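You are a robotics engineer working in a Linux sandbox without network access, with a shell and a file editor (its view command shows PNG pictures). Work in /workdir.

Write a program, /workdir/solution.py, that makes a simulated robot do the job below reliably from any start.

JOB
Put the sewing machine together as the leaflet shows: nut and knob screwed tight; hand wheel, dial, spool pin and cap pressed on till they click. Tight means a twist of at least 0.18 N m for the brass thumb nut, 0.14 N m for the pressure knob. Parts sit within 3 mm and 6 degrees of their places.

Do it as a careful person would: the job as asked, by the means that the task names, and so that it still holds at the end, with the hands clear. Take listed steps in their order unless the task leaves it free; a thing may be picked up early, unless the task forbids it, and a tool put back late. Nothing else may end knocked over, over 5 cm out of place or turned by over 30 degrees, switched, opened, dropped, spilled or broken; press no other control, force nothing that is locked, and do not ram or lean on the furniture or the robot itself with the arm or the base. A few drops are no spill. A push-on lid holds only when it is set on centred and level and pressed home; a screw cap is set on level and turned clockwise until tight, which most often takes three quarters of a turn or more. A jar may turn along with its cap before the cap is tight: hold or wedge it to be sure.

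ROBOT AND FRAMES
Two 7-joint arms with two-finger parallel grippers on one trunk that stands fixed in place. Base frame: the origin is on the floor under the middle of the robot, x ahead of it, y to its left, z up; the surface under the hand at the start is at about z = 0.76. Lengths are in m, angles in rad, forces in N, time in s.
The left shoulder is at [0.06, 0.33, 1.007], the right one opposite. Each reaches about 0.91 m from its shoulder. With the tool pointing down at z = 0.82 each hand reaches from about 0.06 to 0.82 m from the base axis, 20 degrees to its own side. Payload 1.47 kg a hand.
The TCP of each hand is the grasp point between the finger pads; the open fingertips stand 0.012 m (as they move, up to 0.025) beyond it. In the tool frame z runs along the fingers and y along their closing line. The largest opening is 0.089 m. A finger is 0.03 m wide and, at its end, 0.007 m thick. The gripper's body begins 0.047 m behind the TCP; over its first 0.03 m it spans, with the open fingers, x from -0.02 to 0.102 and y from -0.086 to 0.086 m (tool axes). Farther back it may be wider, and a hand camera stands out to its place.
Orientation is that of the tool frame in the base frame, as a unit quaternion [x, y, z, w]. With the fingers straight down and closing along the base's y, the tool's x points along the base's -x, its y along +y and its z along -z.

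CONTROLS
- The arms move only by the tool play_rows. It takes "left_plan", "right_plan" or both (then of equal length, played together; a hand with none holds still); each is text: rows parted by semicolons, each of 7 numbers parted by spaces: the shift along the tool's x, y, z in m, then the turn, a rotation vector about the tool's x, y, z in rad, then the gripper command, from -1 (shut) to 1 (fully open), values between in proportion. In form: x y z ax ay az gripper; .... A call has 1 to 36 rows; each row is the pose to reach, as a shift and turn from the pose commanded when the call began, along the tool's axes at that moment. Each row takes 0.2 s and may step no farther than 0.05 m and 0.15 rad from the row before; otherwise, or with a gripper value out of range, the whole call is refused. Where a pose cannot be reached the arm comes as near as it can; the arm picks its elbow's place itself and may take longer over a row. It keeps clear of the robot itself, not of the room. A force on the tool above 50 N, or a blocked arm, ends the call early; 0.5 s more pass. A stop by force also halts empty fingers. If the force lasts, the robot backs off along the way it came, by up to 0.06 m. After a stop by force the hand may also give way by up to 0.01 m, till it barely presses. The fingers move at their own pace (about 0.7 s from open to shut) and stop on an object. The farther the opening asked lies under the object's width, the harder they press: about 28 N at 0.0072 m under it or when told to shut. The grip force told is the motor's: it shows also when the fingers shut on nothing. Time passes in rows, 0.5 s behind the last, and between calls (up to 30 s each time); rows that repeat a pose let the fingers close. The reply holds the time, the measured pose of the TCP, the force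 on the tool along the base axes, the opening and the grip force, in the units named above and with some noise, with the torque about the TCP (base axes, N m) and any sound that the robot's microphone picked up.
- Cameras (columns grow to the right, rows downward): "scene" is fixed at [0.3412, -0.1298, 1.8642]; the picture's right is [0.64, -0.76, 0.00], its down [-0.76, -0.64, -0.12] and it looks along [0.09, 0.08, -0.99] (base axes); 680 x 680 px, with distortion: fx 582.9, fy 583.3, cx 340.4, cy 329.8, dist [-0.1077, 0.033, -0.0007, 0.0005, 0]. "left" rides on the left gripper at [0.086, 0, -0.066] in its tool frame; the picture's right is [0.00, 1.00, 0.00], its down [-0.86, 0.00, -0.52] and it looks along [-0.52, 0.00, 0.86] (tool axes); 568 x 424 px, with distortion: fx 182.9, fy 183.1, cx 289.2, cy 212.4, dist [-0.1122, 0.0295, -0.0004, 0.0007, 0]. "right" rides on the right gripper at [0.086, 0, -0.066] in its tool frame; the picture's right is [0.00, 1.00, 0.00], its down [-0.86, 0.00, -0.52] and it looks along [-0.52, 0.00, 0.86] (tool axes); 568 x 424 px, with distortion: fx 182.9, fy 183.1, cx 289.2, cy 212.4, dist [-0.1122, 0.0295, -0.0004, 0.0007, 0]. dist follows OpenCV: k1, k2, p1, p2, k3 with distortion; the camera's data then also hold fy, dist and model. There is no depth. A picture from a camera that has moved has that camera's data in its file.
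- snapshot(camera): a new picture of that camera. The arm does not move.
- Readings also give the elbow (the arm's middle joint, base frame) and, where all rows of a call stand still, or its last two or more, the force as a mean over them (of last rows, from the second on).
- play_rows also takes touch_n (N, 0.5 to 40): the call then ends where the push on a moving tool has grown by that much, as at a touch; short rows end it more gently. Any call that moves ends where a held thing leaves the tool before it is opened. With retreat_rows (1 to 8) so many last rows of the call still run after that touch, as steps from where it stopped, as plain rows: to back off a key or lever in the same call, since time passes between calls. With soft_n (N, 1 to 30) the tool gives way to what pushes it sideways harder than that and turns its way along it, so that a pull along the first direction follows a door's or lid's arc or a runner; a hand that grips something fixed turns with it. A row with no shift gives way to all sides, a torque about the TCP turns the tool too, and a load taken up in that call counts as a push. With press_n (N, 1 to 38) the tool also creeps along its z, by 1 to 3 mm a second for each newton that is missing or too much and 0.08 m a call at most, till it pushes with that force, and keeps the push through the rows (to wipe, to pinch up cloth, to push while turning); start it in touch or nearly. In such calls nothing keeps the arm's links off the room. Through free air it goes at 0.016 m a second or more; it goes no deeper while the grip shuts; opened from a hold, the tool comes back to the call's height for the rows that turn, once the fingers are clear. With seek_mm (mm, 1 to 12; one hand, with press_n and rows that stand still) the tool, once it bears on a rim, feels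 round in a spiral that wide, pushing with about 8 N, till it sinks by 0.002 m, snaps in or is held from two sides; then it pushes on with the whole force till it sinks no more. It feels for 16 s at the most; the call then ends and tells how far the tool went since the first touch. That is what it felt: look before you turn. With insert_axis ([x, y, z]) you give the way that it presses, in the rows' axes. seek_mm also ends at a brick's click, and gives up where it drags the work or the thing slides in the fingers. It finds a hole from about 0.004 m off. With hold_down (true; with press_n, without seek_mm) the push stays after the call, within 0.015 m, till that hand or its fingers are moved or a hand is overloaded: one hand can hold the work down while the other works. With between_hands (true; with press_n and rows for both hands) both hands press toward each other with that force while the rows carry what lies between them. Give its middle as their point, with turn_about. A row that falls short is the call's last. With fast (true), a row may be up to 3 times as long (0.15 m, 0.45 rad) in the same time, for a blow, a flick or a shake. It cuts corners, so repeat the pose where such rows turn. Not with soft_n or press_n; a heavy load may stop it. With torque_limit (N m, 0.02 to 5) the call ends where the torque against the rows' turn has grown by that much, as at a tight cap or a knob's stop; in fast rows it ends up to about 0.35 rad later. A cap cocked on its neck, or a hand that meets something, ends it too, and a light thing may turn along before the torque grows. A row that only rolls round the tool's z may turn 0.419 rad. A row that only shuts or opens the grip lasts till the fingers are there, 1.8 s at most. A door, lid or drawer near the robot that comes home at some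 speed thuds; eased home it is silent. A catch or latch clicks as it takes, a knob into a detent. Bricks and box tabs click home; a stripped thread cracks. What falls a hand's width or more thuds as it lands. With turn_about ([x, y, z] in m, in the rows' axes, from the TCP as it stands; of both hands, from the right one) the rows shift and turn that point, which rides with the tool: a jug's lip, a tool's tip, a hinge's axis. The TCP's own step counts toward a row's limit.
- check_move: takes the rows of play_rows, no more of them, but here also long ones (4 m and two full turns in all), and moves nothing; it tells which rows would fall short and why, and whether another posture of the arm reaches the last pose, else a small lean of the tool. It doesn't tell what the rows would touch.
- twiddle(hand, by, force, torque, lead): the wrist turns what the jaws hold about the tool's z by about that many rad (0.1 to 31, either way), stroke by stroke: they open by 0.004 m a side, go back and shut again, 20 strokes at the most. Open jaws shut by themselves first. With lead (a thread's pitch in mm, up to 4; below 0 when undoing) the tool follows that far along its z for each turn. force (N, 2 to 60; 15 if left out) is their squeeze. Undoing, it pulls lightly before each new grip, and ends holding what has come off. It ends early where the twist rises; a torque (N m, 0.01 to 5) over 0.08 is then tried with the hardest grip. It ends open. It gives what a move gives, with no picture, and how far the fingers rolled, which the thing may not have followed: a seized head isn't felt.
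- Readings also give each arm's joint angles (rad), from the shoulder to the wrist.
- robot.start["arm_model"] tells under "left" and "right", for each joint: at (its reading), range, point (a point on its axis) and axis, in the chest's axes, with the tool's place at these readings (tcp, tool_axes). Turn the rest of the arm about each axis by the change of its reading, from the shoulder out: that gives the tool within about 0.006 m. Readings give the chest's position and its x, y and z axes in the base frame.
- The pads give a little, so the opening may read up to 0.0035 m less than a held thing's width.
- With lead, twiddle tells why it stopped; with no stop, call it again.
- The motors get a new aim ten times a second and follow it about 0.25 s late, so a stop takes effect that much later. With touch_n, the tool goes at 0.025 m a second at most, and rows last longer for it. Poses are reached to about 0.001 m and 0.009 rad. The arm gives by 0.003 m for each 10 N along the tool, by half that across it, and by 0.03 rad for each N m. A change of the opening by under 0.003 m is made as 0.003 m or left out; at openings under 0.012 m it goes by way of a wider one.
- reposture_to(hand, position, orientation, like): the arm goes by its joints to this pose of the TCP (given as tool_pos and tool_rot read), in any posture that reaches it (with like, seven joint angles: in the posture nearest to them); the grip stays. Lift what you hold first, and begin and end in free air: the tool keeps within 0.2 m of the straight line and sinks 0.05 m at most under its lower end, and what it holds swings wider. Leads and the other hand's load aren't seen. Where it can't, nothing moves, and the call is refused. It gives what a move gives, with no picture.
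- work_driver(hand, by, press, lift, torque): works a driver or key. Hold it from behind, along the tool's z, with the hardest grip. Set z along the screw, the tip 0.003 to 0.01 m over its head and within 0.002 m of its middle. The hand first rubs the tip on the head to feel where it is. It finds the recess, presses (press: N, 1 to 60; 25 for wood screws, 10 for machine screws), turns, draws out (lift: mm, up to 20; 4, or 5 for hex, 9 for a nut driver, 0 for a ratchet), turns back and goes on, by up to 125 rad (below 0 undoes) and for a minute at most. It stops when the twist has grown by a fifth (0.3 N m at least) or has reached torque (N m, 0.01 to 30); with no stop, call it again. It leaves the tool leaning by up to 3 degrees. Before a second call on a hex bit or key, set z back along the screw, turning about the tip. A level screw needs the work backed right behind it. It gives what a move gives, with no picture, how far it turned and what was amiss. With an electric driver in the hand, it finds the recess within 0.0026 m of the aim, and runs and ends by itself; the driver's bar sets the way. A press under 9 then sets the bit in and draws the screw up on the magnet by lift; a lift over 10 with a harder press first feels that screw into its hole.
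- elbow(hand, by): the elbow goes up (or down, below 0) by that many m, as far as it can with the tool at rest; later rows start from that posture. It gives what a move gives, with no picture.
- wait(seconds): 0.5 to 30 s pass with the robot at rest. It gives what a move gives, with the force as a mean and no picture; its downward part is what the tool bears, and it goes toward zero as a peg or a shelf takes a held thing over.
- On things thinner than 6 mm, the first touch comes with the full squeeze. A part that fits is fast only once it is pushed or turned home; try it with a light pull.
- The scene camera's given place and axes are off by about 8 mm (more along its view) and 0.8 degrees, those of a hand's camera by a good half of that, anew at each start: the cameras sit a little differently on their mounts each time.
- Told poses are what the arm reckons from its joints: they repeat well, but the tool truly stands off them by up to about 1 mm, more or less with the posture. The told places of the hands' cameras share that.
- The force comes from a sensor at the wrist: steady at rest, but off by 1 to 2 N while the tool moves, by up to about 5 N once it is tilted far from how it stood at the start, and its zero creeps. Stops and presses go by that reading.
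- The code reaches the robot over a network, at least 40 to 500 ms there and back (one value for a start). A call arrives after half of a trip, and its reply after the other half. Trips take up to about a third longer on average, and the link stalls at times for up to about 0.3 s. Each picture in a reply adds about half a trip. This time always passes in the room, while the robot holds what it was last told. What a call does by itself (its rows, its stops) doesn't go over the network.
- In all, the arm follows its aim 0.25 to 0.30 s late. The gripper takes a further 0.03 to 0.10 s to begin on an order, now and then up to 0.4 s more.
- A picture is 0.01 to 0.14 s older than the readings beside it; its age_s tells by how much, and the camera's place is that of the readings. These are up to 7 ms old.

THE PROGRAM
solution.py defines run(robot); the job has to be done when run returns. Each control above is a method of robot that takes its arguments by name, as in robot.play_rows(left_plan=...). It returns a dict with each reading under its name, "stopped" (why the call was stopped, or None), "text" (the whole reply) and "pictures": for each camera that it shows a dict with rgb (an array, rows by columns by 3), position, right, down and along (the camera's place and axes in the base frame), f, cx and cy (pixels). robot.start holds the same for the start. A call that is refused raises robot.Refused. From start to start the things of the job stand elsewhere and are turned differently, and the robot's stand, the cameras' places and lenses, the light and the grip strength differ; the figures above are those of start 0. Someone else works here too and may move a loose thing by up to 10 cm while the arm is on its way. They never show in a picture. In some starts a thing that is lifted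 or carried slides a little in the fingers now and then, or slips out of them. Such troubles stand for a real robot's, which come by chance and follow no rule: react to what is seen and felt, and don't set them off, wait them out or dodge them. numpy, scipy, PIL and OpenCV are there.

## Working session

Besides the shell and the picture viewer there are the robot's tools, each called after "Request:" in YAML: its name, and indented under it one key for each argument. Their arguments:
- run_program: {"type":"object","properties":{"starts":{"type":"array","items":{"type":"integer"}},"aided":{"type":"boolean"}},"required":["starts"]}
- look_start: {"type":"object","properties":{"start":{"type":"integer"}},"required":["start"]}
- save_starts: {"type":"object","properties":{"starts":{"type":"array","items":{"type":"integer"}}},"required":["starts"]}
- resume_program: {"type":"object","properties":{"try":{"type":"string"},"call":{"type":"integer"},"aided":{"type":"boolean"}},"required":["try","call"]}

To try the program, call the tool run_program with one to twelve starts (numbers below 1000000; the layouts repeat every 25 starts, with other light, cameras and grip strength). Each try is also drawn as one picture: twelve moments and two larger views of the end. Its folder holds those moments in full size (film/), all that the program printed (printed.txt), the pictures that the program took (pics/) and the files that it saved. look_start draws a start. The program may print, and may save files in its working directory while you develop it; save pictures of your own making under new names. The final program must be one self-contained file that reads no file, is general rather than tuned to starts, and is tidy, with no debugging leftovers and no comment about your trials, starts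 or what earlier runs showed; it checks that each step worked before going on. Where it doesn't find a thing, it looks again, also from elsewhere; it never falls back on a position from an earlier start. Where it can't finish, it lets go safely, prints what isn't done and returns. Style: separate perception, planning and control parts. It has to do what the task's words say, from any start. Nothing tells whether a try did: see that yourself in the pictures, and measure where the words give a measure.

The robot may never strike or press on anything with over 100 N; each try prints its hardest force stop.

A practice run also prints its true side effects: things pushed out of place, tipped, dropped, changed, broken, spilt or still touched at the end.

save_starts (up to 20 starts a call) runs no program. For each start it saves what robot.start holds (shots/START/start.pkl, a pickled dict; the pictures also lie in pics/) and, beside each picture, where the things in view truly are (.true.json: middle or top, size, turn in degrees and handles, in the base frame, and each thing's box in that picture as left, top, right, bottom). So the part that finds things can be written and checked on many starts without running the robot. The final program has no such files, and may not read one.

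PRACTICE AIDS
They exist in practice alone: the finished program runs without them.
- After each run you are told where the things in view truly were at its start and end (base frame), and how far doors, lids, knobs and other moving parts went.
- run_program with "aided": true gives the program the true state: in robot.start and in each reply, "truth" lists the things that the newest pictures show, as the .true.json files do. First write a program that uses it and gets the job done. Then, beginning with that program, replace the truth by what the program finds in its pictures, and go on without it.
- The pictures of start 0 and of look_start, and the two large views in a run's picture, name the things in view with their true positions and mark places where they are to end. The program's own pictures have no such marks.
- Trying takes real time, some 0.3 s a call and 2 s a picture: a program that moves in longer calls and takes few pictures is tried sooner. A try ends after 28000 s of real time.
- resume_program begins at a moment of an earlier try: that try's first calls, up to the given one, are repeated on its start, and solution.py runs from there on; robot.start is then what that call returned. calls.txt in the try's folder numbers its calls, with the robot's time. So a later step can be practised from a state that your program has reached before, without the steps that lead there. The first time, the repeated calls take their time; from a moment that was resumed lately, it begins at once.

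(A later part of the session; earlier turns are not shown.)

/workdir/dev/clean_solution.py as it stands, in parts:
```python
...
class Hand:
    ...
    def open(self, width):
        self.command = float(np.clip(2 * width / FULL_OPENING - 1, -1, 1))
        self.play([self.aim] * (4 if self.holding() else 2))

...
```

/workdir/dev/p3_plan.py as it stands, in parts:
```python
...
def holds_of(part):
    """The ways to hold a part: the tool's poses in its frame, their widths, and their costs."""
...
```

```bash
cd /workdir; ls runs | tail -3; cat dev/cfg.json; awk '/^#/{n=substr($1,2)+0} n>=205' runs/032_start241/trace.txt | grep -a "^#\|left_tool_pos\|left_force\|left_grip_w\|stopped\|heard\|left_mean" | cut -c1-170 | head -70
```

```text
030_start248
031_start237
032_start241
{"until":"bobbin case","state":"030_start241/state_103.pkl"}
#205 snapshot {'camera': 'left'}
#206 play_rows {'left_plan': '4 rows .. 0.00026 -0.00062 0.00760 -0.00150 0.00123 0.00007 -1.00000'}
left_tool_pos: [0.5801, 0.1852, 0.826]
left_force: [-0.7, 0.1, -0.1]
left_mean force: [-0.51, 0.01, -0.13]
left_grip_width: 0.0321
#207 play_rows {'left_plan': '7 rows .. -0.00001 0.00002 0.01313 0.00000 0.00000 0.00000 -1.00000', 'touch_n': 4.0}
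left_tool_pos: [0.5805, 0.1856, 0.8168]
left_force: [-0.2, 0.0, 0.9]
left_grip_width: 0.0321
stopped in row 7 (left hand): the force on the tool changed by as much as was asked; the commanded pose now lies on the row's line, as far along as the tool got
#208 play_rows {'left_plan': '2 rows .. -0.00000 -0.00000 -0.00150 0.00000 0.00000 0.00000 -1.00000'}
left_tool_pos: [0.58, 0.1856, 0.8179]
left_force: [-0.4, 0.1, 0.0]
left_grip_width: 0.0321
#209 play_rows {'left_plan': '4 rows .. 0.00000 0.00000 0.00000 0.00000 0.00000 0.00000 -0.25843'}
left_tool_pos: [0.5801, 0.1857, 0.8179]
left_force: [-0.4, 0.3, -0.1]
left_mean force: [-0.22, -0.02, -0.01]
left_grip_width: 0.0348
#210 play_rows {'left_plan': '5 rows .. -0.00000 0.00000 -0.03000 0.00000 0.00000 0.00000 -0.25843'}
left_tool_pos: [0.5802, 0.1856, 0.8489]
left_force: [-0.4, 0.0, 0.3]
left_mean force: [-0.09, -0.89, -2.98]
left_grip_width: 0.0332
#211 play_rows {'left_plan': '2 rows .. 0.00000 0.00000 0.00000 0.00000 0.00000 0.00000 -0.97753'}
left_tool_pos: [0.58, 0.1856, 0.8487]
left_force: [-0.4, -0.2, 0.2]
left_mean force: [-0.4, -0.12, 0.21]
left_grip_width: 0.0
#212 play_rows {'left_plan': '15 rows .. -0.00109 0.00062 0.01276 -0.00129 -0.00188 -1.18210 -0.97753'}
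left_tool_pos: [0.5788, 0.1856, 0.8354]
left_force: [-0.3, 0.4, -0.1]
left_grip_width: 0.0
#213 play_rows {'left_plan': '13 rows .. -0.00025 0.00055 0.02470 0.00044 0.00222 -0.00256 -0.97753', 'touch_n': 2.0}
left_tool_pos: [0.5786, 0.1852, 0.8203]
left_force: [-0.2, -0.2, 0.3]
left_grip_width: 0.0
stopped in row 10 (left hand): the force on the tool changed by as much as was asked; the commanded pose now lies on the row's line, as far along as the tool got
#214 play_rows {'left_plan': '5 rows .. 0.00000 0.00000 -0.03000 0.00000 0.00000 0.00000 -0.97753'}
left_tool_pos: [0.5795, 0.1848, 0.85]
left_force: [-0.3, 0.3, 0.0]
left_mean force: [-0.38, 0.22, 0.12]
left_grip_width: 0.0
#215 play_rows {'left_plan': '4 rows .. 0.00000 0.00000 0.00000 0.00000 0.00000 0.00000 -0.82022'}
left_tool_pos: [0.5795, 0.1848, 0.8499]
left_force: [-0.2, 0.2, 0.1]
left_mean force: [-0.22, 0.28, 0.1]
left_grip_width: 0.0081
#216 play_rows {'left_plan': '15 rows .. 0.11340 -0.31741 -0.28712 0.00000 0.00114 -0.39590 -0.82022'}
left_tool_pos: [0.3286, 0.4112, 1.1365]
left_force: [-0.4, 0.3, 0.3]
left_grip_width: 0.0081
```

View /workdir/runs/032_start241/film.png

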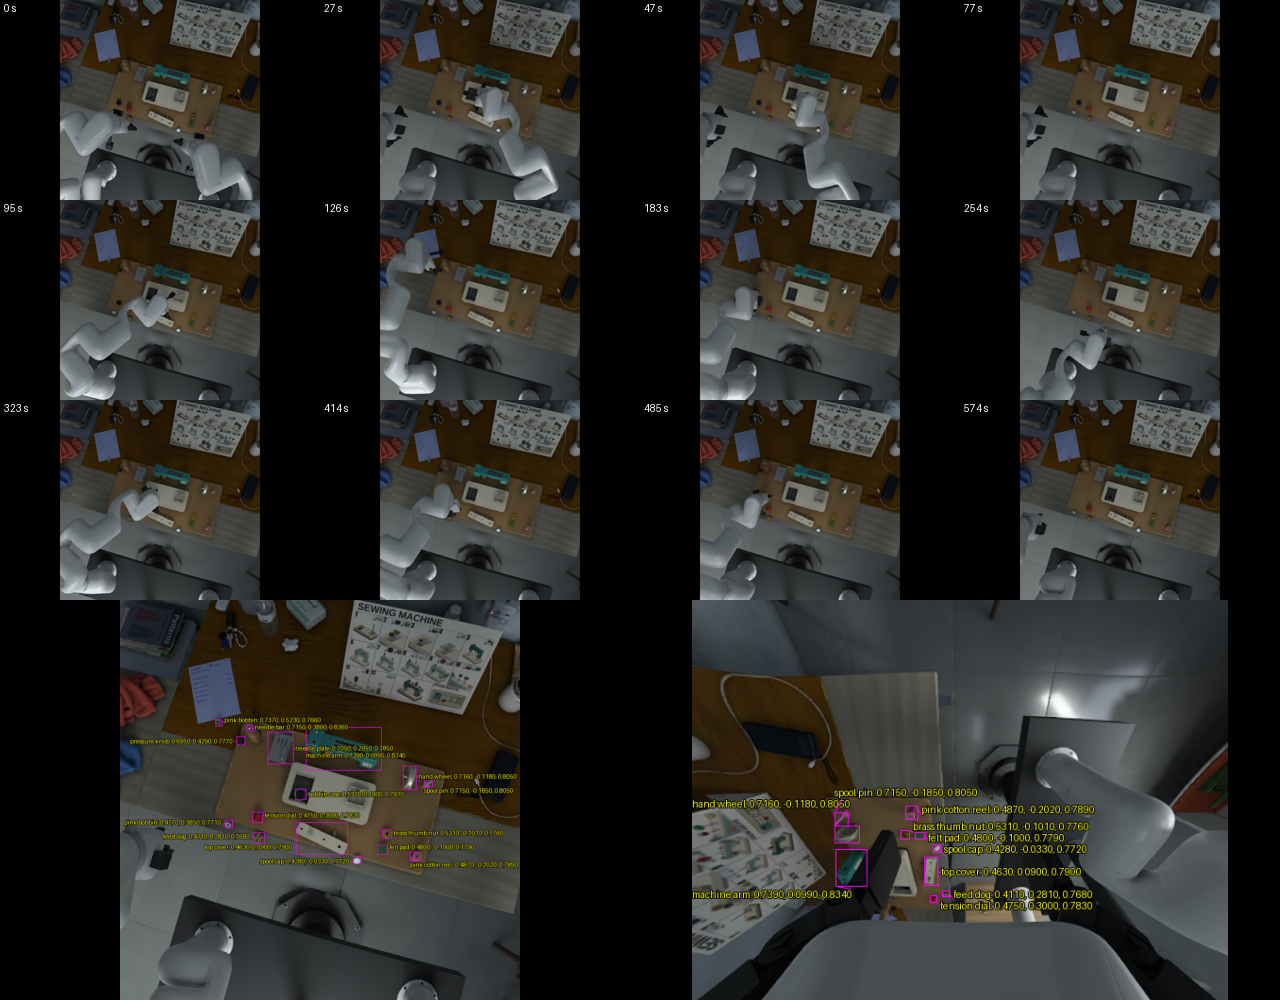

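```bash
cd /workdir/dev; ls; cat cfg.json; cat build.sh; cat clean.py; cat z_run.py; wc -l p*.py
```

```text
__pycache__
bak19
bak20
bak21
bak22
bak23
build.sh
cal006_left.npy
cal006_right.npy
cfg.json
clean.py
clean_solution.py
e1.py
e2.py
e3.py
fake.py
lib.py
m1.py
m2.py
m3.py
meas.py
ortho.py
p0_head.py
p1_kit.py
p2_fit.py
p3_plan.py
p4_ctrl.py
p5_job.py
poses.pkl
pr.sh
q_collect.py
q_dev.py
q_exp.py
tr.sh
vw.py
xlib.py
z_run.py
{"until":"bobbin case","state":"030_start241/state_103.pkl"}
#!/bin/bash
cd /workdir/dev; cat p[0-9]*.py "$@" > ../solution.py; echo "CFG='$(cat cfg.json)'" >> ../solution.py; python -m py_compile ../solution.py && wc -l ../solution.py
import glob,re,py_compile
src=''.join(open(f).read() for f in sorted(glob.glob('/workdir/dev/p[0-9]*.py')))+open('/workdir/dev/z_run.py').read()
out=[l for l in src.split('\n') if not l.lstrip().startswith('debug(') and not l.rstrip().endswith('# dev')]
open('/workdir/dev/clean_solution.py','w').write('\n'.join(out))
py_compile.compile('/workdir/dev/clean_solution.py',doraise=True); print(len(out),'lines')


def run(robot):
    assembler = Assembler(robot)
    parts = assembler.world.parts.values()
    try:
        assembler.prepare()
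        for part in parts:
            assembler.work_on(part)
        assembler.inspect()
        print("The sewing machine is put together.")
    except Exception as trouble:
        print(f"Could not finish ({trouble}). Not fitted:", ", ".join(part.name for part in parts if not part.fitted))
    assembler.withdraw()
   360 p0_head.py
   426 p1_kit.py
   699 p2_fit.py
   520 p3_plan.py
   330 p4_ctrl.py
   614 p5_job.py
  2949 total
```

```bash
cd /workdir/dev; echo '{"until":null,"state":null}' > cfg.json; python clean.py; cat > /tmp/unused.py <<'EOF'
import ast,re,collections
src=open('/workdir/dev/clean_solution.py').read()
t=ast.parse(src)
names=collections.Counter()
for n in ast.walk(t):
    if isinstance(n,ast.Name) and isinstance(n.ctx,ast.Load): names[n.id]+=1
    if isinstance(n,ast.Attribute) and isinstance(n.ctx,ast.Load): names[n.attr]+=1
for n in ast.walk(t):
    if isinstance(n,(ast.FunctionDef,ast.ClassDef)) and not names[n.name] and not n.name.startswith('__'): print('unused def',n.name,n.lineno)
    if isinstance(n,(ast.Import,ast.ImportFrom)):
        for a in n.names:
            if not names[(a.asname or a.name).split('.')[0]]: print('unused import',a.name)
    if isinstance(n,ast.Attribute) and isinstance(n.ctx,ast.Store) and not names[n.attr]: print('unused attr',n.attr,n.lineno)
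for n in t.body:
    if isinstance(n,ast.Assign):
        for x in ast.walk(n):
            if isinstance(x,ast.Name) and isinstance(x.ctx,ast.Store) and not names[x.id]: print('unused global',x.id,n.lineno)
import builtins
glob={n.name for n in t.body if isinstance(n,(ast.FunctionDef,ast.ClassDef))}
for n in t.body:
    if isinstance(n,ast.Assign):
        glob|={x.id for x in ast.walk(n) if isinstance(x,ast.Name) and isinstance(x.ctx,ast.Store)}
    if isinstance(n,(ast.Import,ast.ImportFrom)): glob|={(a.asname or a.name).split('.')[0] for a in n.names}
def top_funcs(node):
    for n in node.body:
        if isinstance(n,ast.FunctionDef): yield n
        elif isinstance(n,ast.ClassDef): yield from top_funcs(n)
for f in top_funcs(t):
    st={x.id for x in ast.walk(f) if isinstance(x,ast.Name) and isinstance(x.ctx,ast.Store)}
    args={a.arg for x in ast.walk(f) if isinstance(x,ast.arguments) for a in x.args+x.kwonlyargs+([x.vararg] if x.vararg else [])+([x.kwarg] if x.kwarg else [])}
    inner={x.name for x in ast.walk(f) if isinstance(x,ast.FunctionDef)}|{x.name for x in ast.walk(f) if isinstance(x,ast.ExceptHandler) and x.name}
    ld={x.id for x in ast.walk(f) if isinstance(x,ast.Name) and isinstance(x.ctx,ast.Load)}
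    for v in (st|args)-ld:
        if v not in('_','self'): print('unused local',f.name,v,f.lineno)
    for v in ld-st-args-inner-glob-set(dir(builtins)): print('UNDEFINED',f.name,v,f.lineno)
print(max(len(l) for l in src.split('\n')), 'max line')
print([l for l in src.split('\n') if re.search(r'\bopen\(|pickle|debug|truth|start \d|trial',l)])
EOF
python /tmp/unused.py; cat p5_job.py
```

```text
2925 lines
unused local _slender rays 1401
unused local plan_transfer widths 1810
unused local examine seen 2477
134 max line
['    def open(self, width):', '        self.open(width)', '        hand.open(opening)', '            hand.open(hand.width + 0.008)']


# =============================================================================
# 5. The job
# =============================================================================

SURVEY_SPOTS = ((-0.15, 0.08), (-0.15, 0.33), (0.13, 0.36), (0.15, 0.14))
BRACE_SPOTS = grid([-46], [-112, -70, 0, 35, 125], [BED_HEIGHT / MM]) * MM
ATTEMPTS = 12
SEARCHES = 2
FIRM = 19.0    # a push that makes both the spool pin and its cap click
SEARCH_ORDER = ("machine arm", "top cover", "needle plate", "hand wheel", "tension dial", "felt pad", "cotton reel",
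                "brass thumb nut", "bobbin case", "spool cap", "pressure knob", "feed dog", "lower bobbin",
                "winder bobbin", "needle bar", "spool pin")


class Assembler:
    """Carries out the leaflet."""

    def __init__(self, robot):
        self.robot = robot
        self.world = World()
        self.hands = [Hand(robot, side) for side in HANDS]
        self.active = None
        for hand, other in zip(self.hands, self.hands[::-1]):
            hand.neighbour = other.berth

    def headroom(self):
        """The world's solids, and the space in which unseen things may stand."""
        unseen = Shape().box((-300, 340), (-520, 520), (0, 38))
        unseen.box((340, 800), (-900, 900), (0, 300))
        for side in (-1, 1):
            unseen.box((-250, 800), sorted((560 * side, 900 * side)), (0, 300))
        return self.world.solids() + unseen.solids.at(self.world.kit)

    def partner(self, hand):
        return next(other for other in self.hands if other is not hand)

    def use(self, hand):
        """Gets the other hand out of this one's way."""
        if hand is not self.active:
            self.partner(hand).go(self.partner(hand).rest, self.world.solids())
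            self.active = hand

    def look_at(self, hand, target, distances, earlier=(), yaws=None, ignoring=()):
        """A picture of the target from the best place that the hand can get to, in a list that
        is empty if there is no such place."""
        self.use(hand)
        solids = self.headroom()
        eyes = [view.eye for view in earlier]
        for _, tool in zip(range(4), viewpoints(hand, target, solids, distances, eyes, yaws, self.world.solids(*ignoring))):
            try:
                hand.go(tool, solids if room(solids, hand.aim, hand.width) > 0.005 else self.world.solids())
                return [hand.look()]
            except Trouble:
                debug("look", sys.exc_info()[1])
                continue
        return []

    def nearest_hand(self, point):
        return min(self.hands, key=lambda hand: np.linalg.norm(hand.kinematics.shoulder - point)
                   - 0.05 * (hand is self.active))

    # --- getting to know the place ---

    def find_bed(self):
        scene = View(self.robot.start["pictures"]["scene"], Camera())
        self.world.rack_up(find_kit(self.world, [scene] + [hand.first_view for hand in self.hands]))

    def calibrate(self, hand, leading):
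        """Learns how the hand's camera sits from pictures of the bed taken all round, and the
        bed's height from a light touch.  The leading hand's frame becomes the common one."""
        world, camera = self.world, hand.camera
        well = np.array([-0.008, 0.06, BED_HEIGHT])
        views = self.look_at(hand, carry(world.kit, well), (0.24, 0.3))
        if leading:
            world.rack_up(align_bed(world, views))
        outward = carry(world.kit, well) - hand.kinematics.shoulder
        side = np.sign(np.cross(outward, hand.pose[:3, 0])[2])
        for yaw in math.atan2(-outward[1], -outward[0]) + side * np.array([130, 65, 0, -65, -130]) * DEG:
            views += self.look_at(hand, carry(world.kit, well), (0.15, 0.18, 0.22), views[1:], yaw + np.array([0, -15, 15]) * DEG)
        if len(views) < 4:
            raise Trouble("the bed can't be seen from enough sides")
        others = world.solids("bed")
        bed = fit_mount(world.bed, world.kit, views, well, others)
        debug("cal0", hand.side, bed[:3, 3] / MM, mmdeg(difference(camera.mount, np.eye(4))), Match(world.bed, bed, views, others).edges)
        if Match(world.bed, bed, views, others).edges < PLAUSIBLE:
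            camera.mount = np.eye(4)
            raise Trouble("the bed was not made out")
        bed = frame(bed[:3, 3] + Z * self.touch_bed(hand, bed), turn_between(bed[:3, 2], Z) @ bed[:3, :3])
        views += self.survey(hand)
        bed = fit_pose(world.bed, bed, views, slack((5, 5, 0.02), (0.01, 0.01, 2)), others, (3, 2, 1.2, 0.8, 0.7), camera=camera)
        if leading:
            world.rack_up(bed)
        else:
            camera.base = frame(world.kit[:3, 3] - bed[:3, 3])
            hand.aim = camera.base @ hand.aim
        camera.white = measure_white(world, views)
        match = Match(world.bed, world.kit, views, others)  # dev
        debug("cal1", hand.side, mmdeg(difference(bed, np.eye(4))), mmdeg(difference(camera.mount, np.eye(4))), match.edges, match.paint, camera.white)
        return views

    def touch(self, hand, tool, solids):
        """Sets the shut fingertips down toward the tool pose.  Returns how far above it they came to rest."""
        if hand.width > 0.005:
            hand.spread(0.001, self.world.solids())
        hand.go(shifted(tool, Z * 0.015), solids)
        hand.feel(shifted(tool, -Z * 0.01), 2.0, 2 * MM)
        return hand.ahead(tool, Z)

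    def touch_bed(self, hand, bed):
        """How far the bed's top lies above its place in that pose."""
        solids = self.world.solids()
        height = self.touch(hand, plan_touches(hand, [carry(bed, np.array([-0.02, 0.01, BED_HEIGHT]))], solids)[0], solids)
        hand.move(shifted(hand.aim, Z * 0.055), 1.0)
        hand.spread(FULL_OPENING, solids)
        if height < -9 * MM:
            raise Trouble("the bed was not felt")
        return height

    def survey(self, hand, earlier=()):
        """Pictures of all the table on this hand's side, from elsewhere than the earlier ones."""
        side, views = np.sign(hand.kinematics.shoulder[1]), []
        for x, y in SURVEY_SPOTS:
            spot = carry(self.world.kit, np.array([x, y * side, 0.02]))
            near = [view for view in earlier if np.linalg.norm(view.eye - spot) < 0.32]
            views += self.look_at(hand, spot, (0.22, 0.26, 0.3), near, ignoring=self.world.parts)
        return views

    def take_stock(self, views):
        """Finds every part in the pictures, the easily told ones first."""
        world, search = self.world, Search(self.world, views)
        for part in world.parts.values():
            if part.rack is not None:
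                others = world.solids(part.name)
                match = follow_part(part, part.pose, best_views(views, carry(part.pose, part.middle), others, 4), others)
                debug("rack", part.name, match.grade, match.length, mmdeg(difference(match.pose, part.pose)))
                part.pose = tidy_pose(part, match.pose) if match.grade > PLAUSIBLE else None
        for count, fallen, least in ((6, 0, LIKELY), (10, 4, 0.52)):
            for part in (world.parts[name] for name in SEARCH_ORDER):
                if part.pose is None:
                    matches = search.matches(part, count, fallen, 0.54)
                    part.pose = matches[0].pose if matches and matches[0].grade > least else None
                    debug("stock", part.name, fallen, np.array([m.grade for m in matches]), part.pose is not None and truth(part, part.pose))
        for part in world.parts.values():
            if part.pose is None and part.rack is not None:
                part.pose = world.kit @ part.rack

    # --- finding a part ---

    def close_ups(self, part, pose, views, count):
        """Adds near pictures of the part, from other sides."""
        middle = carry(pose, part.balance)
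        distances = max(0.125, 1.9 * part.radius) * np.array([1, 1.2, 1.45, 1.75])
        hand = self.nearest_hand(middle)
        for _ in range(count):
            views = views + self.look_at(hand, middle + Z * 0.008, distances, views, ignoring=[part.name])
        return views

    def examine(self, part, seen):
        """Looks closely at where the part is thought to be.  Tells whether it is there, and adds
        the pictures to those seen."""
        world, guesses = self.world, [part.pose]
        views = self.close_ups(part, part.pose, [], 2)
        if not views:
            raise Trouble("it can't be looked at")
        if np.linalg.norm(world.seat_offset(part)) < 0.03:
            seat = world.goal(part)
            follow_machine(world, views)
            if np.linalg.norm((world.goal(part) - seat)[:3, 3]) > 2 * MM:
                guesses.append(world.goal(part) @ inverse(seat) @ part.pose)
        others = world.solids(part.name).near(part.pose[:3, 3], 0.4)

        def best_match():
            return max((levelled(part, follow_part(part, guess, views, others), views, others) for guess in guesses),
                       key=lambda match: match.evidence)

        match = best_match()
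        if match.grade < SURE + 0.04 or 0.2 < abs(match.pose[2, 2]) < 0.9999 and part.small:
            views = self.close_ups(part, part.pose, views, 1)
            match = best_match()
        for upright in (True, False):
            if match.grade < LIKELY + 0.04 or not world.allows(part, match.pose):
                other = identify(world, part, carry(guesses[-1], part.middle), views, upright)
                match = max(match, other, key=lambda match: (world.allows(part, match.pose), match.evidence))
        if world.at_seat(part, match.pose):
            least = 0.6 if part.blends else FAINT
        else:
            match = grounded(world, part, right_way_up(world, part, match, views, others), views, others)
            least = 0.5 if world.at_rack(part, match.pose) else PLAUSIBLE
        debug("examine", part.name, len(views), match.grade, match.edges, match.paint, match.length, truth(part, match.pose))
        part.pose = match.pose if match.grade > least and world.allows(part, match.pose) else None
        seen += views
        return part.pose is not None

    def locate(self, part):
        """Makes sure where the part is.  If it is not where it was last seen, tries its seat or
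        rack, and then searches the table."""
        world, last, views = self.world, part.pose, []
        if last is not None and self.examine(part, views):
            return
        first = self.active if last is None else self.nearest_hand(last[:3, 3])
        for hand in [None] + 2 * sorted(self.hands, key=lambda hand: hand is not first):
            views += self.survey(hand, views) if hand else []
            matches = Search(world, views).matches(part, *((12, 5) if hand else (3, 2))) if views else []
            debug("search", hand and hand.side, np.array([m.grade for m in matches]))
            guesses = [match.pose for match in matches[:3] if match.grade > (FAINT if hand else 0.52)]
            if hand is None:
                guesses += [world.goal(part)] * part.offered + ([] if part.rack is None else [world.kit @ part.rack])
            for part.pose in guesses:
                if self.examine(part, views):
                    return
        raise Missing("it was not found")

    def misplacement(self, part):
        """How far the part is from its seat, as a share of what is allowed."""
        goal, poses = self.world.goal(part), same_poses(part, part.pose)
        tilt = min(angle_between(pose[:3, 2], goal[:3, 2]) if part.round else np.linalg.norm(difference(pose, goal)[3:])
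                   for pose in poses)
        shift = np.linalg.norm(carry(part.pose, part.middle) - carry(goal, part.middle))
        debug("misplacement", part.name, (carry(part.pose, part.middle) - carry(goal, part.middle)) / MM, tilt / DEG)
        return max(shift / (3 * MM), tilt / (6 * DEG))

    def pat(self, part):
        """Tells by the height of its top whether a part lies in its seat, and rubs it in if it
        rests on the seat's edge."""
        world, goal = self.world, self.world.goal(part)
        top = carry(goal, Z * part.hull[:, 2].max())
        hand, solids = self.nearest_hand(top), world.solids(part.name)
        self.use(hand)
        tool = plan_touches(hand, [top], solids)[0]
        for offset in [(goal - part.pose)[:3, 3] * [1, 1, 0], 2 * MM * X, -2 * MM * X, None]:
            height = self.touch(hand, tool, solids)
            debug("pat", part.name, height / MM, offset)
            if not MM < height < 7 * MM or offset is None:
                break
            hand.rub(offset)
        hand.move(shifted(hand.aim, Z * 0.03))
        return -2 * MM < height < MM

    def is_fitted(self, part):
        """Finds the part, and tells whether it sits in its place and is fast."""
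        world = self.world
        if part.blends and part.offered and part.pose is not None and world.at_seat(part, part.pose) and self.pat(part):
            part.pose = world.goal(part)
            return True
        self.locate(part)
        allowed = 1.5 if part.clicks else 0.85
        if allowed < self.misplacement(part) < 2 * allowed:
            self.locate(part)
        if self.misplacement(part) > allowed:
            part.fast = not (part.clicks or part.twist)
            return False
        return part.fast

    # --- carrying a part ---

    def grasp(self, part, transfer):
        world, hand = self.world, transfer.hand
        self.use(hand)
        others = world.solids(part.name).near(part.pose[:3, 3], 0.4)
        hand.spread(transfer.take_opening, world.solids())
        tool = transfer.start @ transfer.hold
        hand.go(shifted(tool, way_out(tool) * 0.035), world.solids())
        match = settle(part, transfer.start, [hand.look()], others, slack((2, 2, 0.1), (0.1, 0.1, 0.1 if part.round else 1)))
        debug("hover", match.grade, match.length, mmdeg(difference(match.pose, transfer.start)), truth(part, match.pose))
        if match.grade < 0.42 and match.length > 40:
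            raise Mishap("it has moved")
        tool, part.handled = match.pose @ transfer.hold, True
        hand.move(shifted(tool, way_out(tool) * 0.025))
        if hand.feel(tool, 4.0, 3 * MM) and np.linalg.norm(hand.pose[:3, 3] - tool[:3, 3]) > 2 * MM:
            raise Trouble("the fingers met something on the way")
        hand.play([tool] * 2)
        hand.shut()
        debug("shut", hand.width / MM, transfer.width / MM, hand.force, mmdeg(difference(hand.pose, tool)), hand.reply[hand.side + "_grasp_force"])
        if not -5 * MM < hand.width - transfer.width < 2.5 * MM:
            raise Trouble("the fingers did not close on it")
        pose = shifted(match.pose, -carry(inverse(hand.pose), tool[:3, 3])[1] * hand.pose[:3, 1])
< truncated lines 285-337 >
...pe.solids.at(hand.pose @ hand.grip))
        debug("machine", base, match.grade, match.length, mmdeg(difference(match.pose, world.pose(base))))
        seen = match.pose @ inverse(world.pose(base)) if match.grade > FAINT else np.eye(4)
        home = seen @ transfer.end @ inverse(hand.grip)
        if match.grade > PLAUSIBLE and np.linalg.norm((seen @ transfer.end - transfer.end)[:3, 3]) > 2.5 * MM:
            world.move("bed", seen @ world.pose("bed"))
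            transfer.end = seen @ transfer.end
        hand.trim(shifted(home, axis * (part.depth + 0.004)))
        return home

    def slide_home(self, part, hand, home, axis):
        """Feels the part onto its seat, or as far as its thread or catch.  Where it meets an
        edge, a part that goes over a post or would swing in the fingers is tapped down all round;
        else, or if that fails, the hand feels for the way in a spiral.  Tells whether the part
        got there."""
        short = part.thread + 1.5 * MM if part.twist else (4.5 * MM if part.clicks else 1.5 * MM)
        if part.pivots and not hand.enter(home, axis, part.depth, 1.5):
            if not hand.peck(home, axis, hand.ahead(home, axis), PECKS * (2.2 if part.round else 1), 1.5):
                return False
        left = hand.advance(home, axis, short)
        if part.on_post and left > max(short, part.depth - 3 * MM) and hand.peck(home, axis, left, PECKS, 4.0):
            left = hand.advance(home, axis, short)
        for width in (4 * MM, 6 * MM):
            if left > short and not (part.on_post and part.clicks) and not (part.pivots and left > part.depth - 0.035):
                hand.seek(axis, width)
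                debug("seek", mmdeg(difference(hand.pose, home)), hand.force, hand.reply["stopped"])
                left = hand.advance(home, axis, short)
        beside = np.linalg.norm(np.cross((hand.pose - home)[:3, 3], axis))
        near_enough = part.depth - 3 * MM if part.clicks else min(short + 2.5 * MM, part.depth / 2)
        return hand.ahead(home, axis) < max(short, near_enough) and beside < (8 * MM if part.pivots else 5.5 * MM)

    def thread_on(self, part, hand, home, axis):
        """Eases a part over the spool pin, which a small push from the side would spring from its
        catch.  Tells whether the part got as far as its seat or its own catch."""
        narrows, mouth = part.depth - 12 * MM, part.depth - 3 * MM
        left = hand.ease(home, axis, narrows)
        for offset in PECKS:
            if left > mouth:
                hand.play([shifted(hand.aim, axis * 5 * MM)] * 2)
                hand.trim(shifted(home, axis * (left + 2 * MM) + offset))
                left = hand.ease(home, axis, narrows)
        return left < (mouth if part.clicks else 4 * MM)

    @contextlib.contextmanager
    def machine_held(self, hand):
        """Has the other hand hold the bed down for the while, if it can get there."""
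        helper, solids = self.partner(hand), self.world.solids()
        helper.neighbour = hand.body()
        try:
            for tool in plan_touches(helper, carry(self.world.pose("bed"), BRACE_SPOTS), solids, (0, 15 * DEG, 30 * DEG))[:30:5]:
                with contextlib.suppress(Trouble):
                    if abs(self.touch(helper, tool, solids)) < 6 * MM:
                        helper.hold_down(16)
                        debug("brace", helper.side, carry(inverse(self.world.kit), tool[:3, 3]) / MM, tool[:3, 2], helper.force, helper.reply["stopped"])
                        break
                debug("no brace", helper.reply["stopped"], mmdeg(difference(helper.pose, tool)))
            hand.update(helper.reply)
            yield
        finally:
            if helper.pose[2, 3] < TRAVEL_HEIGHT:
                helper.play(line_between(helper.aim, shifted(helper.aim, Z * 0.02), 0.005))
            helper.go(helper.rest, solids)
            helper.neighbour = hand.berth

    def press_home(self, part, hand, home, axis):
        """Presses the held part on, and tells whether it clicked or else proves fast.  A push
        from the side would tip or shift the machine if that were not held."""
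        with self.machine_held(hand) if part.sideways else contextlib.nullcontext():
            hand.press(axis, 0, 30, max(hand.ahead(home, axis), 0) + 9 * MM)
            if hand.clicked() and (part.delicate or not hand.popped()):
                return True
            hand.sounds = ""
            return hand.held_fast(axis)

    def press_pin(self, part, hand):
        """Presses on the spool pin's tip, or on its cap, with the fingertips, so that the pin is
        in its catch whatever it went through as parts were put on it."""
        world, solids = self.world, self.world.solids()
        top = max((carry(world.goal(other), Z * other.hull[:, 2].max()) for other in (part, world.parts[part.carrier])),
                  key=lambda point: point[2])
        self.touch(hand, plan_touches(hand, [top], solids)[0], solids)
        hand.press(Z, FIRM, FIRM, 6 * MM)
        hand.move(shifted(hand.aim, Z * 0.03))

    def screw_tight(self, part, hand, home):
        """Turns the part down its thread till the twist rises, and stays up on a second try."""
        hand.load, part.pose = None, hand.pose @ hand.grip
        start, axis, turned = hand.pose, home[:3, 2], 0.0
        way = np.clip((home - start)[:3, 3] @ axis + MM, 0, part.thread)
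        for _ in range(9):
            rolled, tight = hand.twiddle(9, 1.5 * part.twist, part.pitch)
            turned += rolled
            debug("twiddle", turned, mmdeg(difference(hand.pose, start)), hand.reply["stopped"], hand.sounds)
            if tight and rolled < 1:
                part.pose = self.world.goal(part)
                return True
            sunk = min(turned / (2 * math.pi) * part.pitch, way)
            axes = turn_between(hand.pose[:3, 2], start[:3, 2]) @ hand.pose[:3, :3]
            hand.move(frame(start[:3, 3] + sunk * start[:3, 2], axes), 0.3)
            hand.raise_elbow()
        return False

    def seat(self, part, transfer, in_place):
        """Brings the held part home, makes it fast and lets go.  A part that won't go in or
        won't click is drawn back and lined up anew."""
        hand, goal, part.offered = transfer.hand, self.world.goal(part), True
        axis, fast = goal[:3, 2], False
        for _ in range(3):
            if in_place:
                home = shifted(hand.pose, -axis * carry(inverse(goal), (hand.pose @ hand.grip)[:3, 3])[2])
            else:
                home = self.line_up(part, transfer)
            hand.sounds, in_place = "", False
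            if (self.thread_on if part.delicate else self.slide_home)(part, hand, home, axis):
                debug("seated", mmdeg(difference(hand.pose, home)), hand.force)
                fast = not part.clicks or self.press_home(part, hand, home, axis)
                if fast:
                    break
            if hand.feel(shifted(hand.aim, axis * (part.depth + 0.012 - hand.ahead(home, axis))), 15.0):
                break
        else:
            raise Trouble("it would not go in")
        if part.twist:
            part.fast = self.screw_tight(part, hand, home)
        elif part.delicate and not part.clicks and hand.popped():
            hand.press(axis, 0, FIRM, 5 * MM)
        if transfer.cramped and not (part.clicks or part.twist):
            hand.play([shifted(hand.aim, axis * 1.5 * MM)] * 2)
        self.let_go(hand, transfer.leave_opening)
        if part.clicks:
            part.fast = fast and (part.delicate or not hand.popped())
            part.pose = self.world.goal(part) if part.fast else part.pose
        if part.delicate and (part.clicks or hand.popped()):
            self.press_pin(part, hand)

    def straighten(self):
        """The clamped arm can still be swung a little on its post, as by the push on the dial.
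        If so, nudges its head back over the needle plate."""
        world, arm = self.world, self.world.parts["machine arm"]
        for nudges_left in range(3, -1, -1):
            if not world.clamped() or abs(world.swing()) < 1.5 * MM:
                return
            head = carry(arm.pose, HEAD)
            hand, views = self.nearest_hand(head), []
            for _ in range(2):
                views += self.look_at(hand, head - Z * 0.03, (0.17, 0.2, 0.24), views, ignoring=world.parts)
            follow_machine(world, views)
            if nudges_left and abs(world.swing()) > 1.5 * MM:
                way, solids = -np.sign(world.swing()) * arm.pose[:3, 0], world.solids()
                tool = plan_touches(hand, [carry(arm.pose, HEAD) - way * 0.053], solids)[0]
                hand.spread(0.001, solids)
                hand.go(shifted(tool, Z * 0.04), solids)
                hand.move(tool)
                hand.shove(way, abs(world.swing()))
                hand.play(line_between(hand.aim, tool, 0.004) + line_between(tool, shifted(tool, Z * 0.05)))

    def plan(self, part, shunned, in_place):
        """shunned: the hands and tool poses with which the work on this part came to nothing."""
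        nearest = self.nearest_hand(part.pose[:3, 3])
        hands = [(hand, 1.0 * (hand is not self.active) + (3.0 if part.sideways else 0.5) * (hand is not nearest)
                  + 2.0 * sum(failed is hand for failed, _ in shunned)) for hand in self.hands]
        tools = [tool for _, tool in shunned]
        transfer, final = plan_move(self.world, part, hands, tools, in_place)
        if transfer is None and angle_between(part.pose[:3, 2], Z) < 25 * DEG:
            part.pose = squared(part, part.pose)
            transfer, final = plan_move(self.world, part, hands, tools, in_place)
        return transfer, final

    def draw_out(self, part):
        """Drags a part that can't be held where it lies into the open."""
        hand = self.nearest_hand(part.pose[:3, 3])
        self.use(hand)
        tool, stroke = plan_drag(self.world, part, hand)
        if tool is None:
            raise Trouble("there is no way to hold it")
        height = self.touch(hand, tool, self.world.solids(part.name))
        debug("drag", stroke / MM, height / MM, tool[:3, 2])
        if abs(height) < 6 * MM:
            hand.rub(stroke)
            part.pose, part.handled = shifted(part.pose, 0.7 * stroke), True
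        hand.move(shifted(hand.aim, Z * 0.04))

    def install(self, part):
        """Works on a part till it is seen to be fitted."""
        shunned, in_place, trouble, searches = [], False, None, 0
        for _ in range(ATTEMPTS):
            transfer = None
            try:
                if trouble:
                    self.recover()
                trouble = None
                if self.is_fitted(part):
                    self.world.note_fitted(part)
                    return
                beside, before = self.world.seat_offset(part)
                in_place = not (in_place or part.fast) and beside < 3 * MM and before < part.depth + MM
                transfer, final = self.plan(part, shunned, in_place)
                if transfer is None:
                    self.draw_out(part)
                    continue
                debug("plan", transfer.hand.side, final, in_place, transfer.cost, transfer.hold[:3, 3] / MM, turn_vector(transfer.hold[:3, :3] @ DOWN) / DEG)
                self.grasp(part, transfer)
                if not (in_place and final):
                    self.lift(transfer.hand, transfer.lift)
                if final:
                    self.seat(part, transfer, in_place)
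                else:
                    self.put_down(transfer.hand, transfer.end, transfer.leave_opening)
            except Trouble as caught:
                debug("TROUBLE", part.name, caught)
                trouble, searches = caught, searches + isinstance(caught, Missing)
                if searches == SEARCHES:
                    break
                if transfer and not isinstance(trouble, Mishap):
                    shunned.append((transfer.hand, (transfer.end if transfer.hand.load else transfer.start) @ transfer.hold))
        raise Trouble(f"{part.name}: {trouble or 'it does not stay in its place'}")

    def work_on(self, part):
        """One step of the leaflet."""
        self.install(part)
        try:
            self.straighten()
        except Trouble:
            debug("TROUBLE straighten", sys.exc_info()[1])
            self.recover()

    def recover(self):
        """Gets the working hand empty and clear after a mishap."""
        hand = self.active
        if hand.load and not hand.lost_load():
            part = hand.load
            pose = plan_setting_aside(self.world, hand)
            deep = part.slender and self.world.at_rack(part, pose)
            try:
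                self.put_down(hand, pose, hand.width + 0.008, 0.025 + deep * part.depth)
                return
            except Trouble:
                if hand.load and not hand.lost_load():
                    hand.feel(shifted(hand.aim, -Z * 0.3), 3.0, 5 * MM)
        if hand.load:
            part, pose = hand.load, hand.pose @ hand.grip
            drop = carry(pose, part.hull)[:, 2].min() - self.world.floor(carry(pose, part.middle)[None])[0]
            hand.load, part.pose = None, shifted(pose, -Z * drop)
        if hand.holding():
            hand.open(hand.width + 0.008)
        if room(self.world.solids(), hand.aim, hand.width) < 0.015:
            hand.play(line_between(hand.aim, shifted(hand.aim, way_out(hand.aim) * 0.03)))

    def prepare(self):
        self.find_bed()
        views = []
        for hand in self.hands[::-1]:
            try:
                views += self.calibrate(hand, not views)
            except Trouble:
                debug("TROUBLE", sys.exc_info()[1])
                self.recover()
                views += self.calibrate(hand, not views)
        self.take_stock(views)

    def inspect(self):
        """Looks the finished machine over, and takes up any part that seems amiss."""
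        world, arm = self.world, self.world.parts["machine arm"]
        views = self.close_ups(arm, arm.pose, [], 3)
        follow_machine(world, views)
        for part in world.parts.values():
            match = follow_part(part, part.pose, views, world.solids(part.name), 2 * MM)
            debug("inspect", part.name, match.grade, match.length)
            if match.length > 100 and match.grade < FAINT:
                part.fitted = False
                self.install(part)

    def withdraw(self):
        """Leaves both hands empty and clear of the work."""
        for _ in range(3):
            try:
                if self.active:
                    if self.active.load or self.active.holding():
                        self.recover()
                    self.active.go(self.active.rest, self.world.solids())
                return
            except Trouble:
                with contextlib.suppress(Trouble):
                    self.active.feel(shifted(self.active.aim, Z * 0.05), 10.0)
```

```bash
cd /workdir/dev; sed -n 1401,1425p clean_solution.py; echo ......; sed -n 1810,1860p clean_solution.py; sed -n 1,40p clean_solution.py
```

```text
    def _slender(self, part, match, rays):
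        scores = []
        for yaw in np.arange(0, 180, 7.5) * DEG:
            line = np.outer(np.linspace(-0.7, 0.7, 9) * part.radius, heading(yaw))
            sides = [self.tone - self._at(self.tone, side * 8 * MM * heading(yaw + math.pi / 2)) for side in (-1, 1)]
            power = np.maximum((sides[0] * sides[1]).sum(0), 0)
            ridge = ndimage.maximum_filter(power / (1 + power) * np.sqrt(match), 2)
            scores.append(np.mean([np.sqrt(self._at(ridge, offset)) for offset in line], 0) ** 2)
        return np.max(scores, 0)

    def _large(self, part, match, rays):
        if not part.stands:
            return ndimage.gaussian_filter(match, 0.3 * part.radius / self.CELL)
        half = np.ptp(part.hull, axis=0) / 2 * [1, 1, 0]
        rim = rays / np.abs(rays).max(1, keepdims=True)
        scores = []
        for yaw in np.arange(0, 180, 7.5) * DEG:
            inner, outer = ((rim * half + np.trunc(rim * 1.01) * step) @ turn(Z * yaw) for step in (-6 * MM, 6 * MM))
            contrast = np.exp(np.log(0.05 + self._contrast(self.tone, self.tone, inner, outer)).mean(0))
            scores.append(contrast * np.mean([self._at(match, offset) for offset in inner], 0))
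        return np.max(scores, 0)

    def spots(self, part, known):
        """Likely places of the part's middle, away from the known solids, each with a score."""
        areas, paints = part.shape.skin[:, 6], part.shape.paints
......
def plan_transfer(part, source, target, hands, coaxial=False, shunned=()):
    """The best way to take the part from one station to the other; None if there is none.
    coaxial: the tool has to stand on the part's axis.  shunned: tool poses that came to nothing."""
    holds, widths, costs = holds_of(part)
    wanted = np.isfinite(source.rough).any(1) & np.isfinite(target.rough).any(1)
    if coaxial:
        wanted &= (holds[:, 2, 2] < -0.9999) & (np.abs(holds[:, 0, 3]) < 0.3 * MM)
    for station in (source, target):
        for tool in shunned:
            station.rough += 6 * (np.abs(station.tools - tool).max((2, 3)) < 0.3)
        wanted &= station.narrow(wanted)
    if coaxial:
        wanted &= (target.tip_cost < 1).all(1)
    options = []
    for hand, surcharge in hands:
        strains = [station.strains(hand, wanted) for station in (source, target)]
        bounds = [(station.rough + station.tip_cost + strain).min(1) for station, strain in zip((source, target), strains)]
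        totals = costs + surcharge + bounds[0] + bounds[1]
        options += [(totals[hold], hand, hold, costs[hold] + surcharge, bounds[1][hold], strains)
                    for hold in np.flatnonzero(np.isfinite(totals))]
    least, choice = 45.0, None
    for bound, hand, hold, cost, target_bound, strains in sorted(options, key=lambda option: option[0]):
        if bound > least - 0.15 or len(source.exact) + len(target.exact) > (1500 if choice else 6000):
            break
        taking, source_turn = source.best(hand, hold, strains[0], least - cost - target_bound)
        if source_turn is not None:
            leaving, target_turn = target.best(hand, hold, strains[1], least - cost - taking)
            if target_turn is not None:
                least = cost + taking + leaving
                choice = (hand, hold, least, source, source_turn, target, target_turn)
    return choice and Transfer(*choice)


def same_poses(part, pose):
    """All poses in which the part would lie as it does in this one."""
    poses = pose @ part.spins
    return np.r_[poses, poses @ part.flip] if part.flips else poses


def tidy_pose(part, pose):
    """The same pose; for a round part, spun so that its y is level and its better end is up."""
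    if part.flips and pose[2, 2] < -0.01:
        pose = pose @ part.flip
    if not part.round:
        return pose
    axis = pose[:3, 2]
    level = unit(np.cross(Z, axis)) if abs(axis[2]) < 0.998 else unit(Y - axis[1] * axis)
    return frame(pose[:3, 3], np.c_[np.cross(level, axis), level, axis])


def lift_of(world, part):
"""Assembles the toy sewing machine of the leaflet with two arms.

Layout of this file:
  1. geometry    frames, and the shapes of the parts, the kit's board and the hand
  2. perception  fits those shapes to the edges and colours in the pictures
  3. planning    kinematics, clearance, and the choice of hand, grasp and path
  4. control     guarded moves, gripping and feeling parts into place
  5. the job     the leaflet's steps in their order, each checked before the next

Lengths are in metres, except in the shape tables, which are in millimetres.
"""
import contextlib
import copy
import functools
import math

import cv2
import numpy as np
from scipy import linalg, ndimage
from scipy.spatial.transform import Rotation

MM = 0.001
DEG = math.pi / 180
X, Y, Z = np.eye(3)
HANDS = ("left", "right")


# =============================================================================
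# 1. Geometry
# =============================================================================

def unit(v):
    v = np.asarray(v, float)
    return v / (np.linalg.norm(v, axis=-1, keepdims=True) + 1e-12)


def turn(vector):
    """Rotation matrix of a rotation vector."""
    return cv2.Rodrigues(np.asarray(vector, float))[0]
```

```bash
cd /workdir/dev; sed -i 's/    holds, widths, costs = holds_of(part)\n    wanted/X/' p3_plan.py; python - <<'EOF'
s=open('/workdir/dev/p3_plan.py').read()
a="""    holds, widths, costs = holds_of(part)
    wanted = np.isfinite(source.rough)"""
assert s.count(a)==1
open('/workdir/dev/p3_plan.py','w').write(s.replace(a,a.replace('widths','_')))
EOF
mkdir -p bak24; cp p*.py q_dev.py z_run.py bak24/; python clean.py; cp clean_solution.py ../solution.py; cp clean_solution.py bak24/; md5sum ../solution.py
```

```text
2925 lines
5ff3e41aa939edf316974413222975f1  ../solution.py
```

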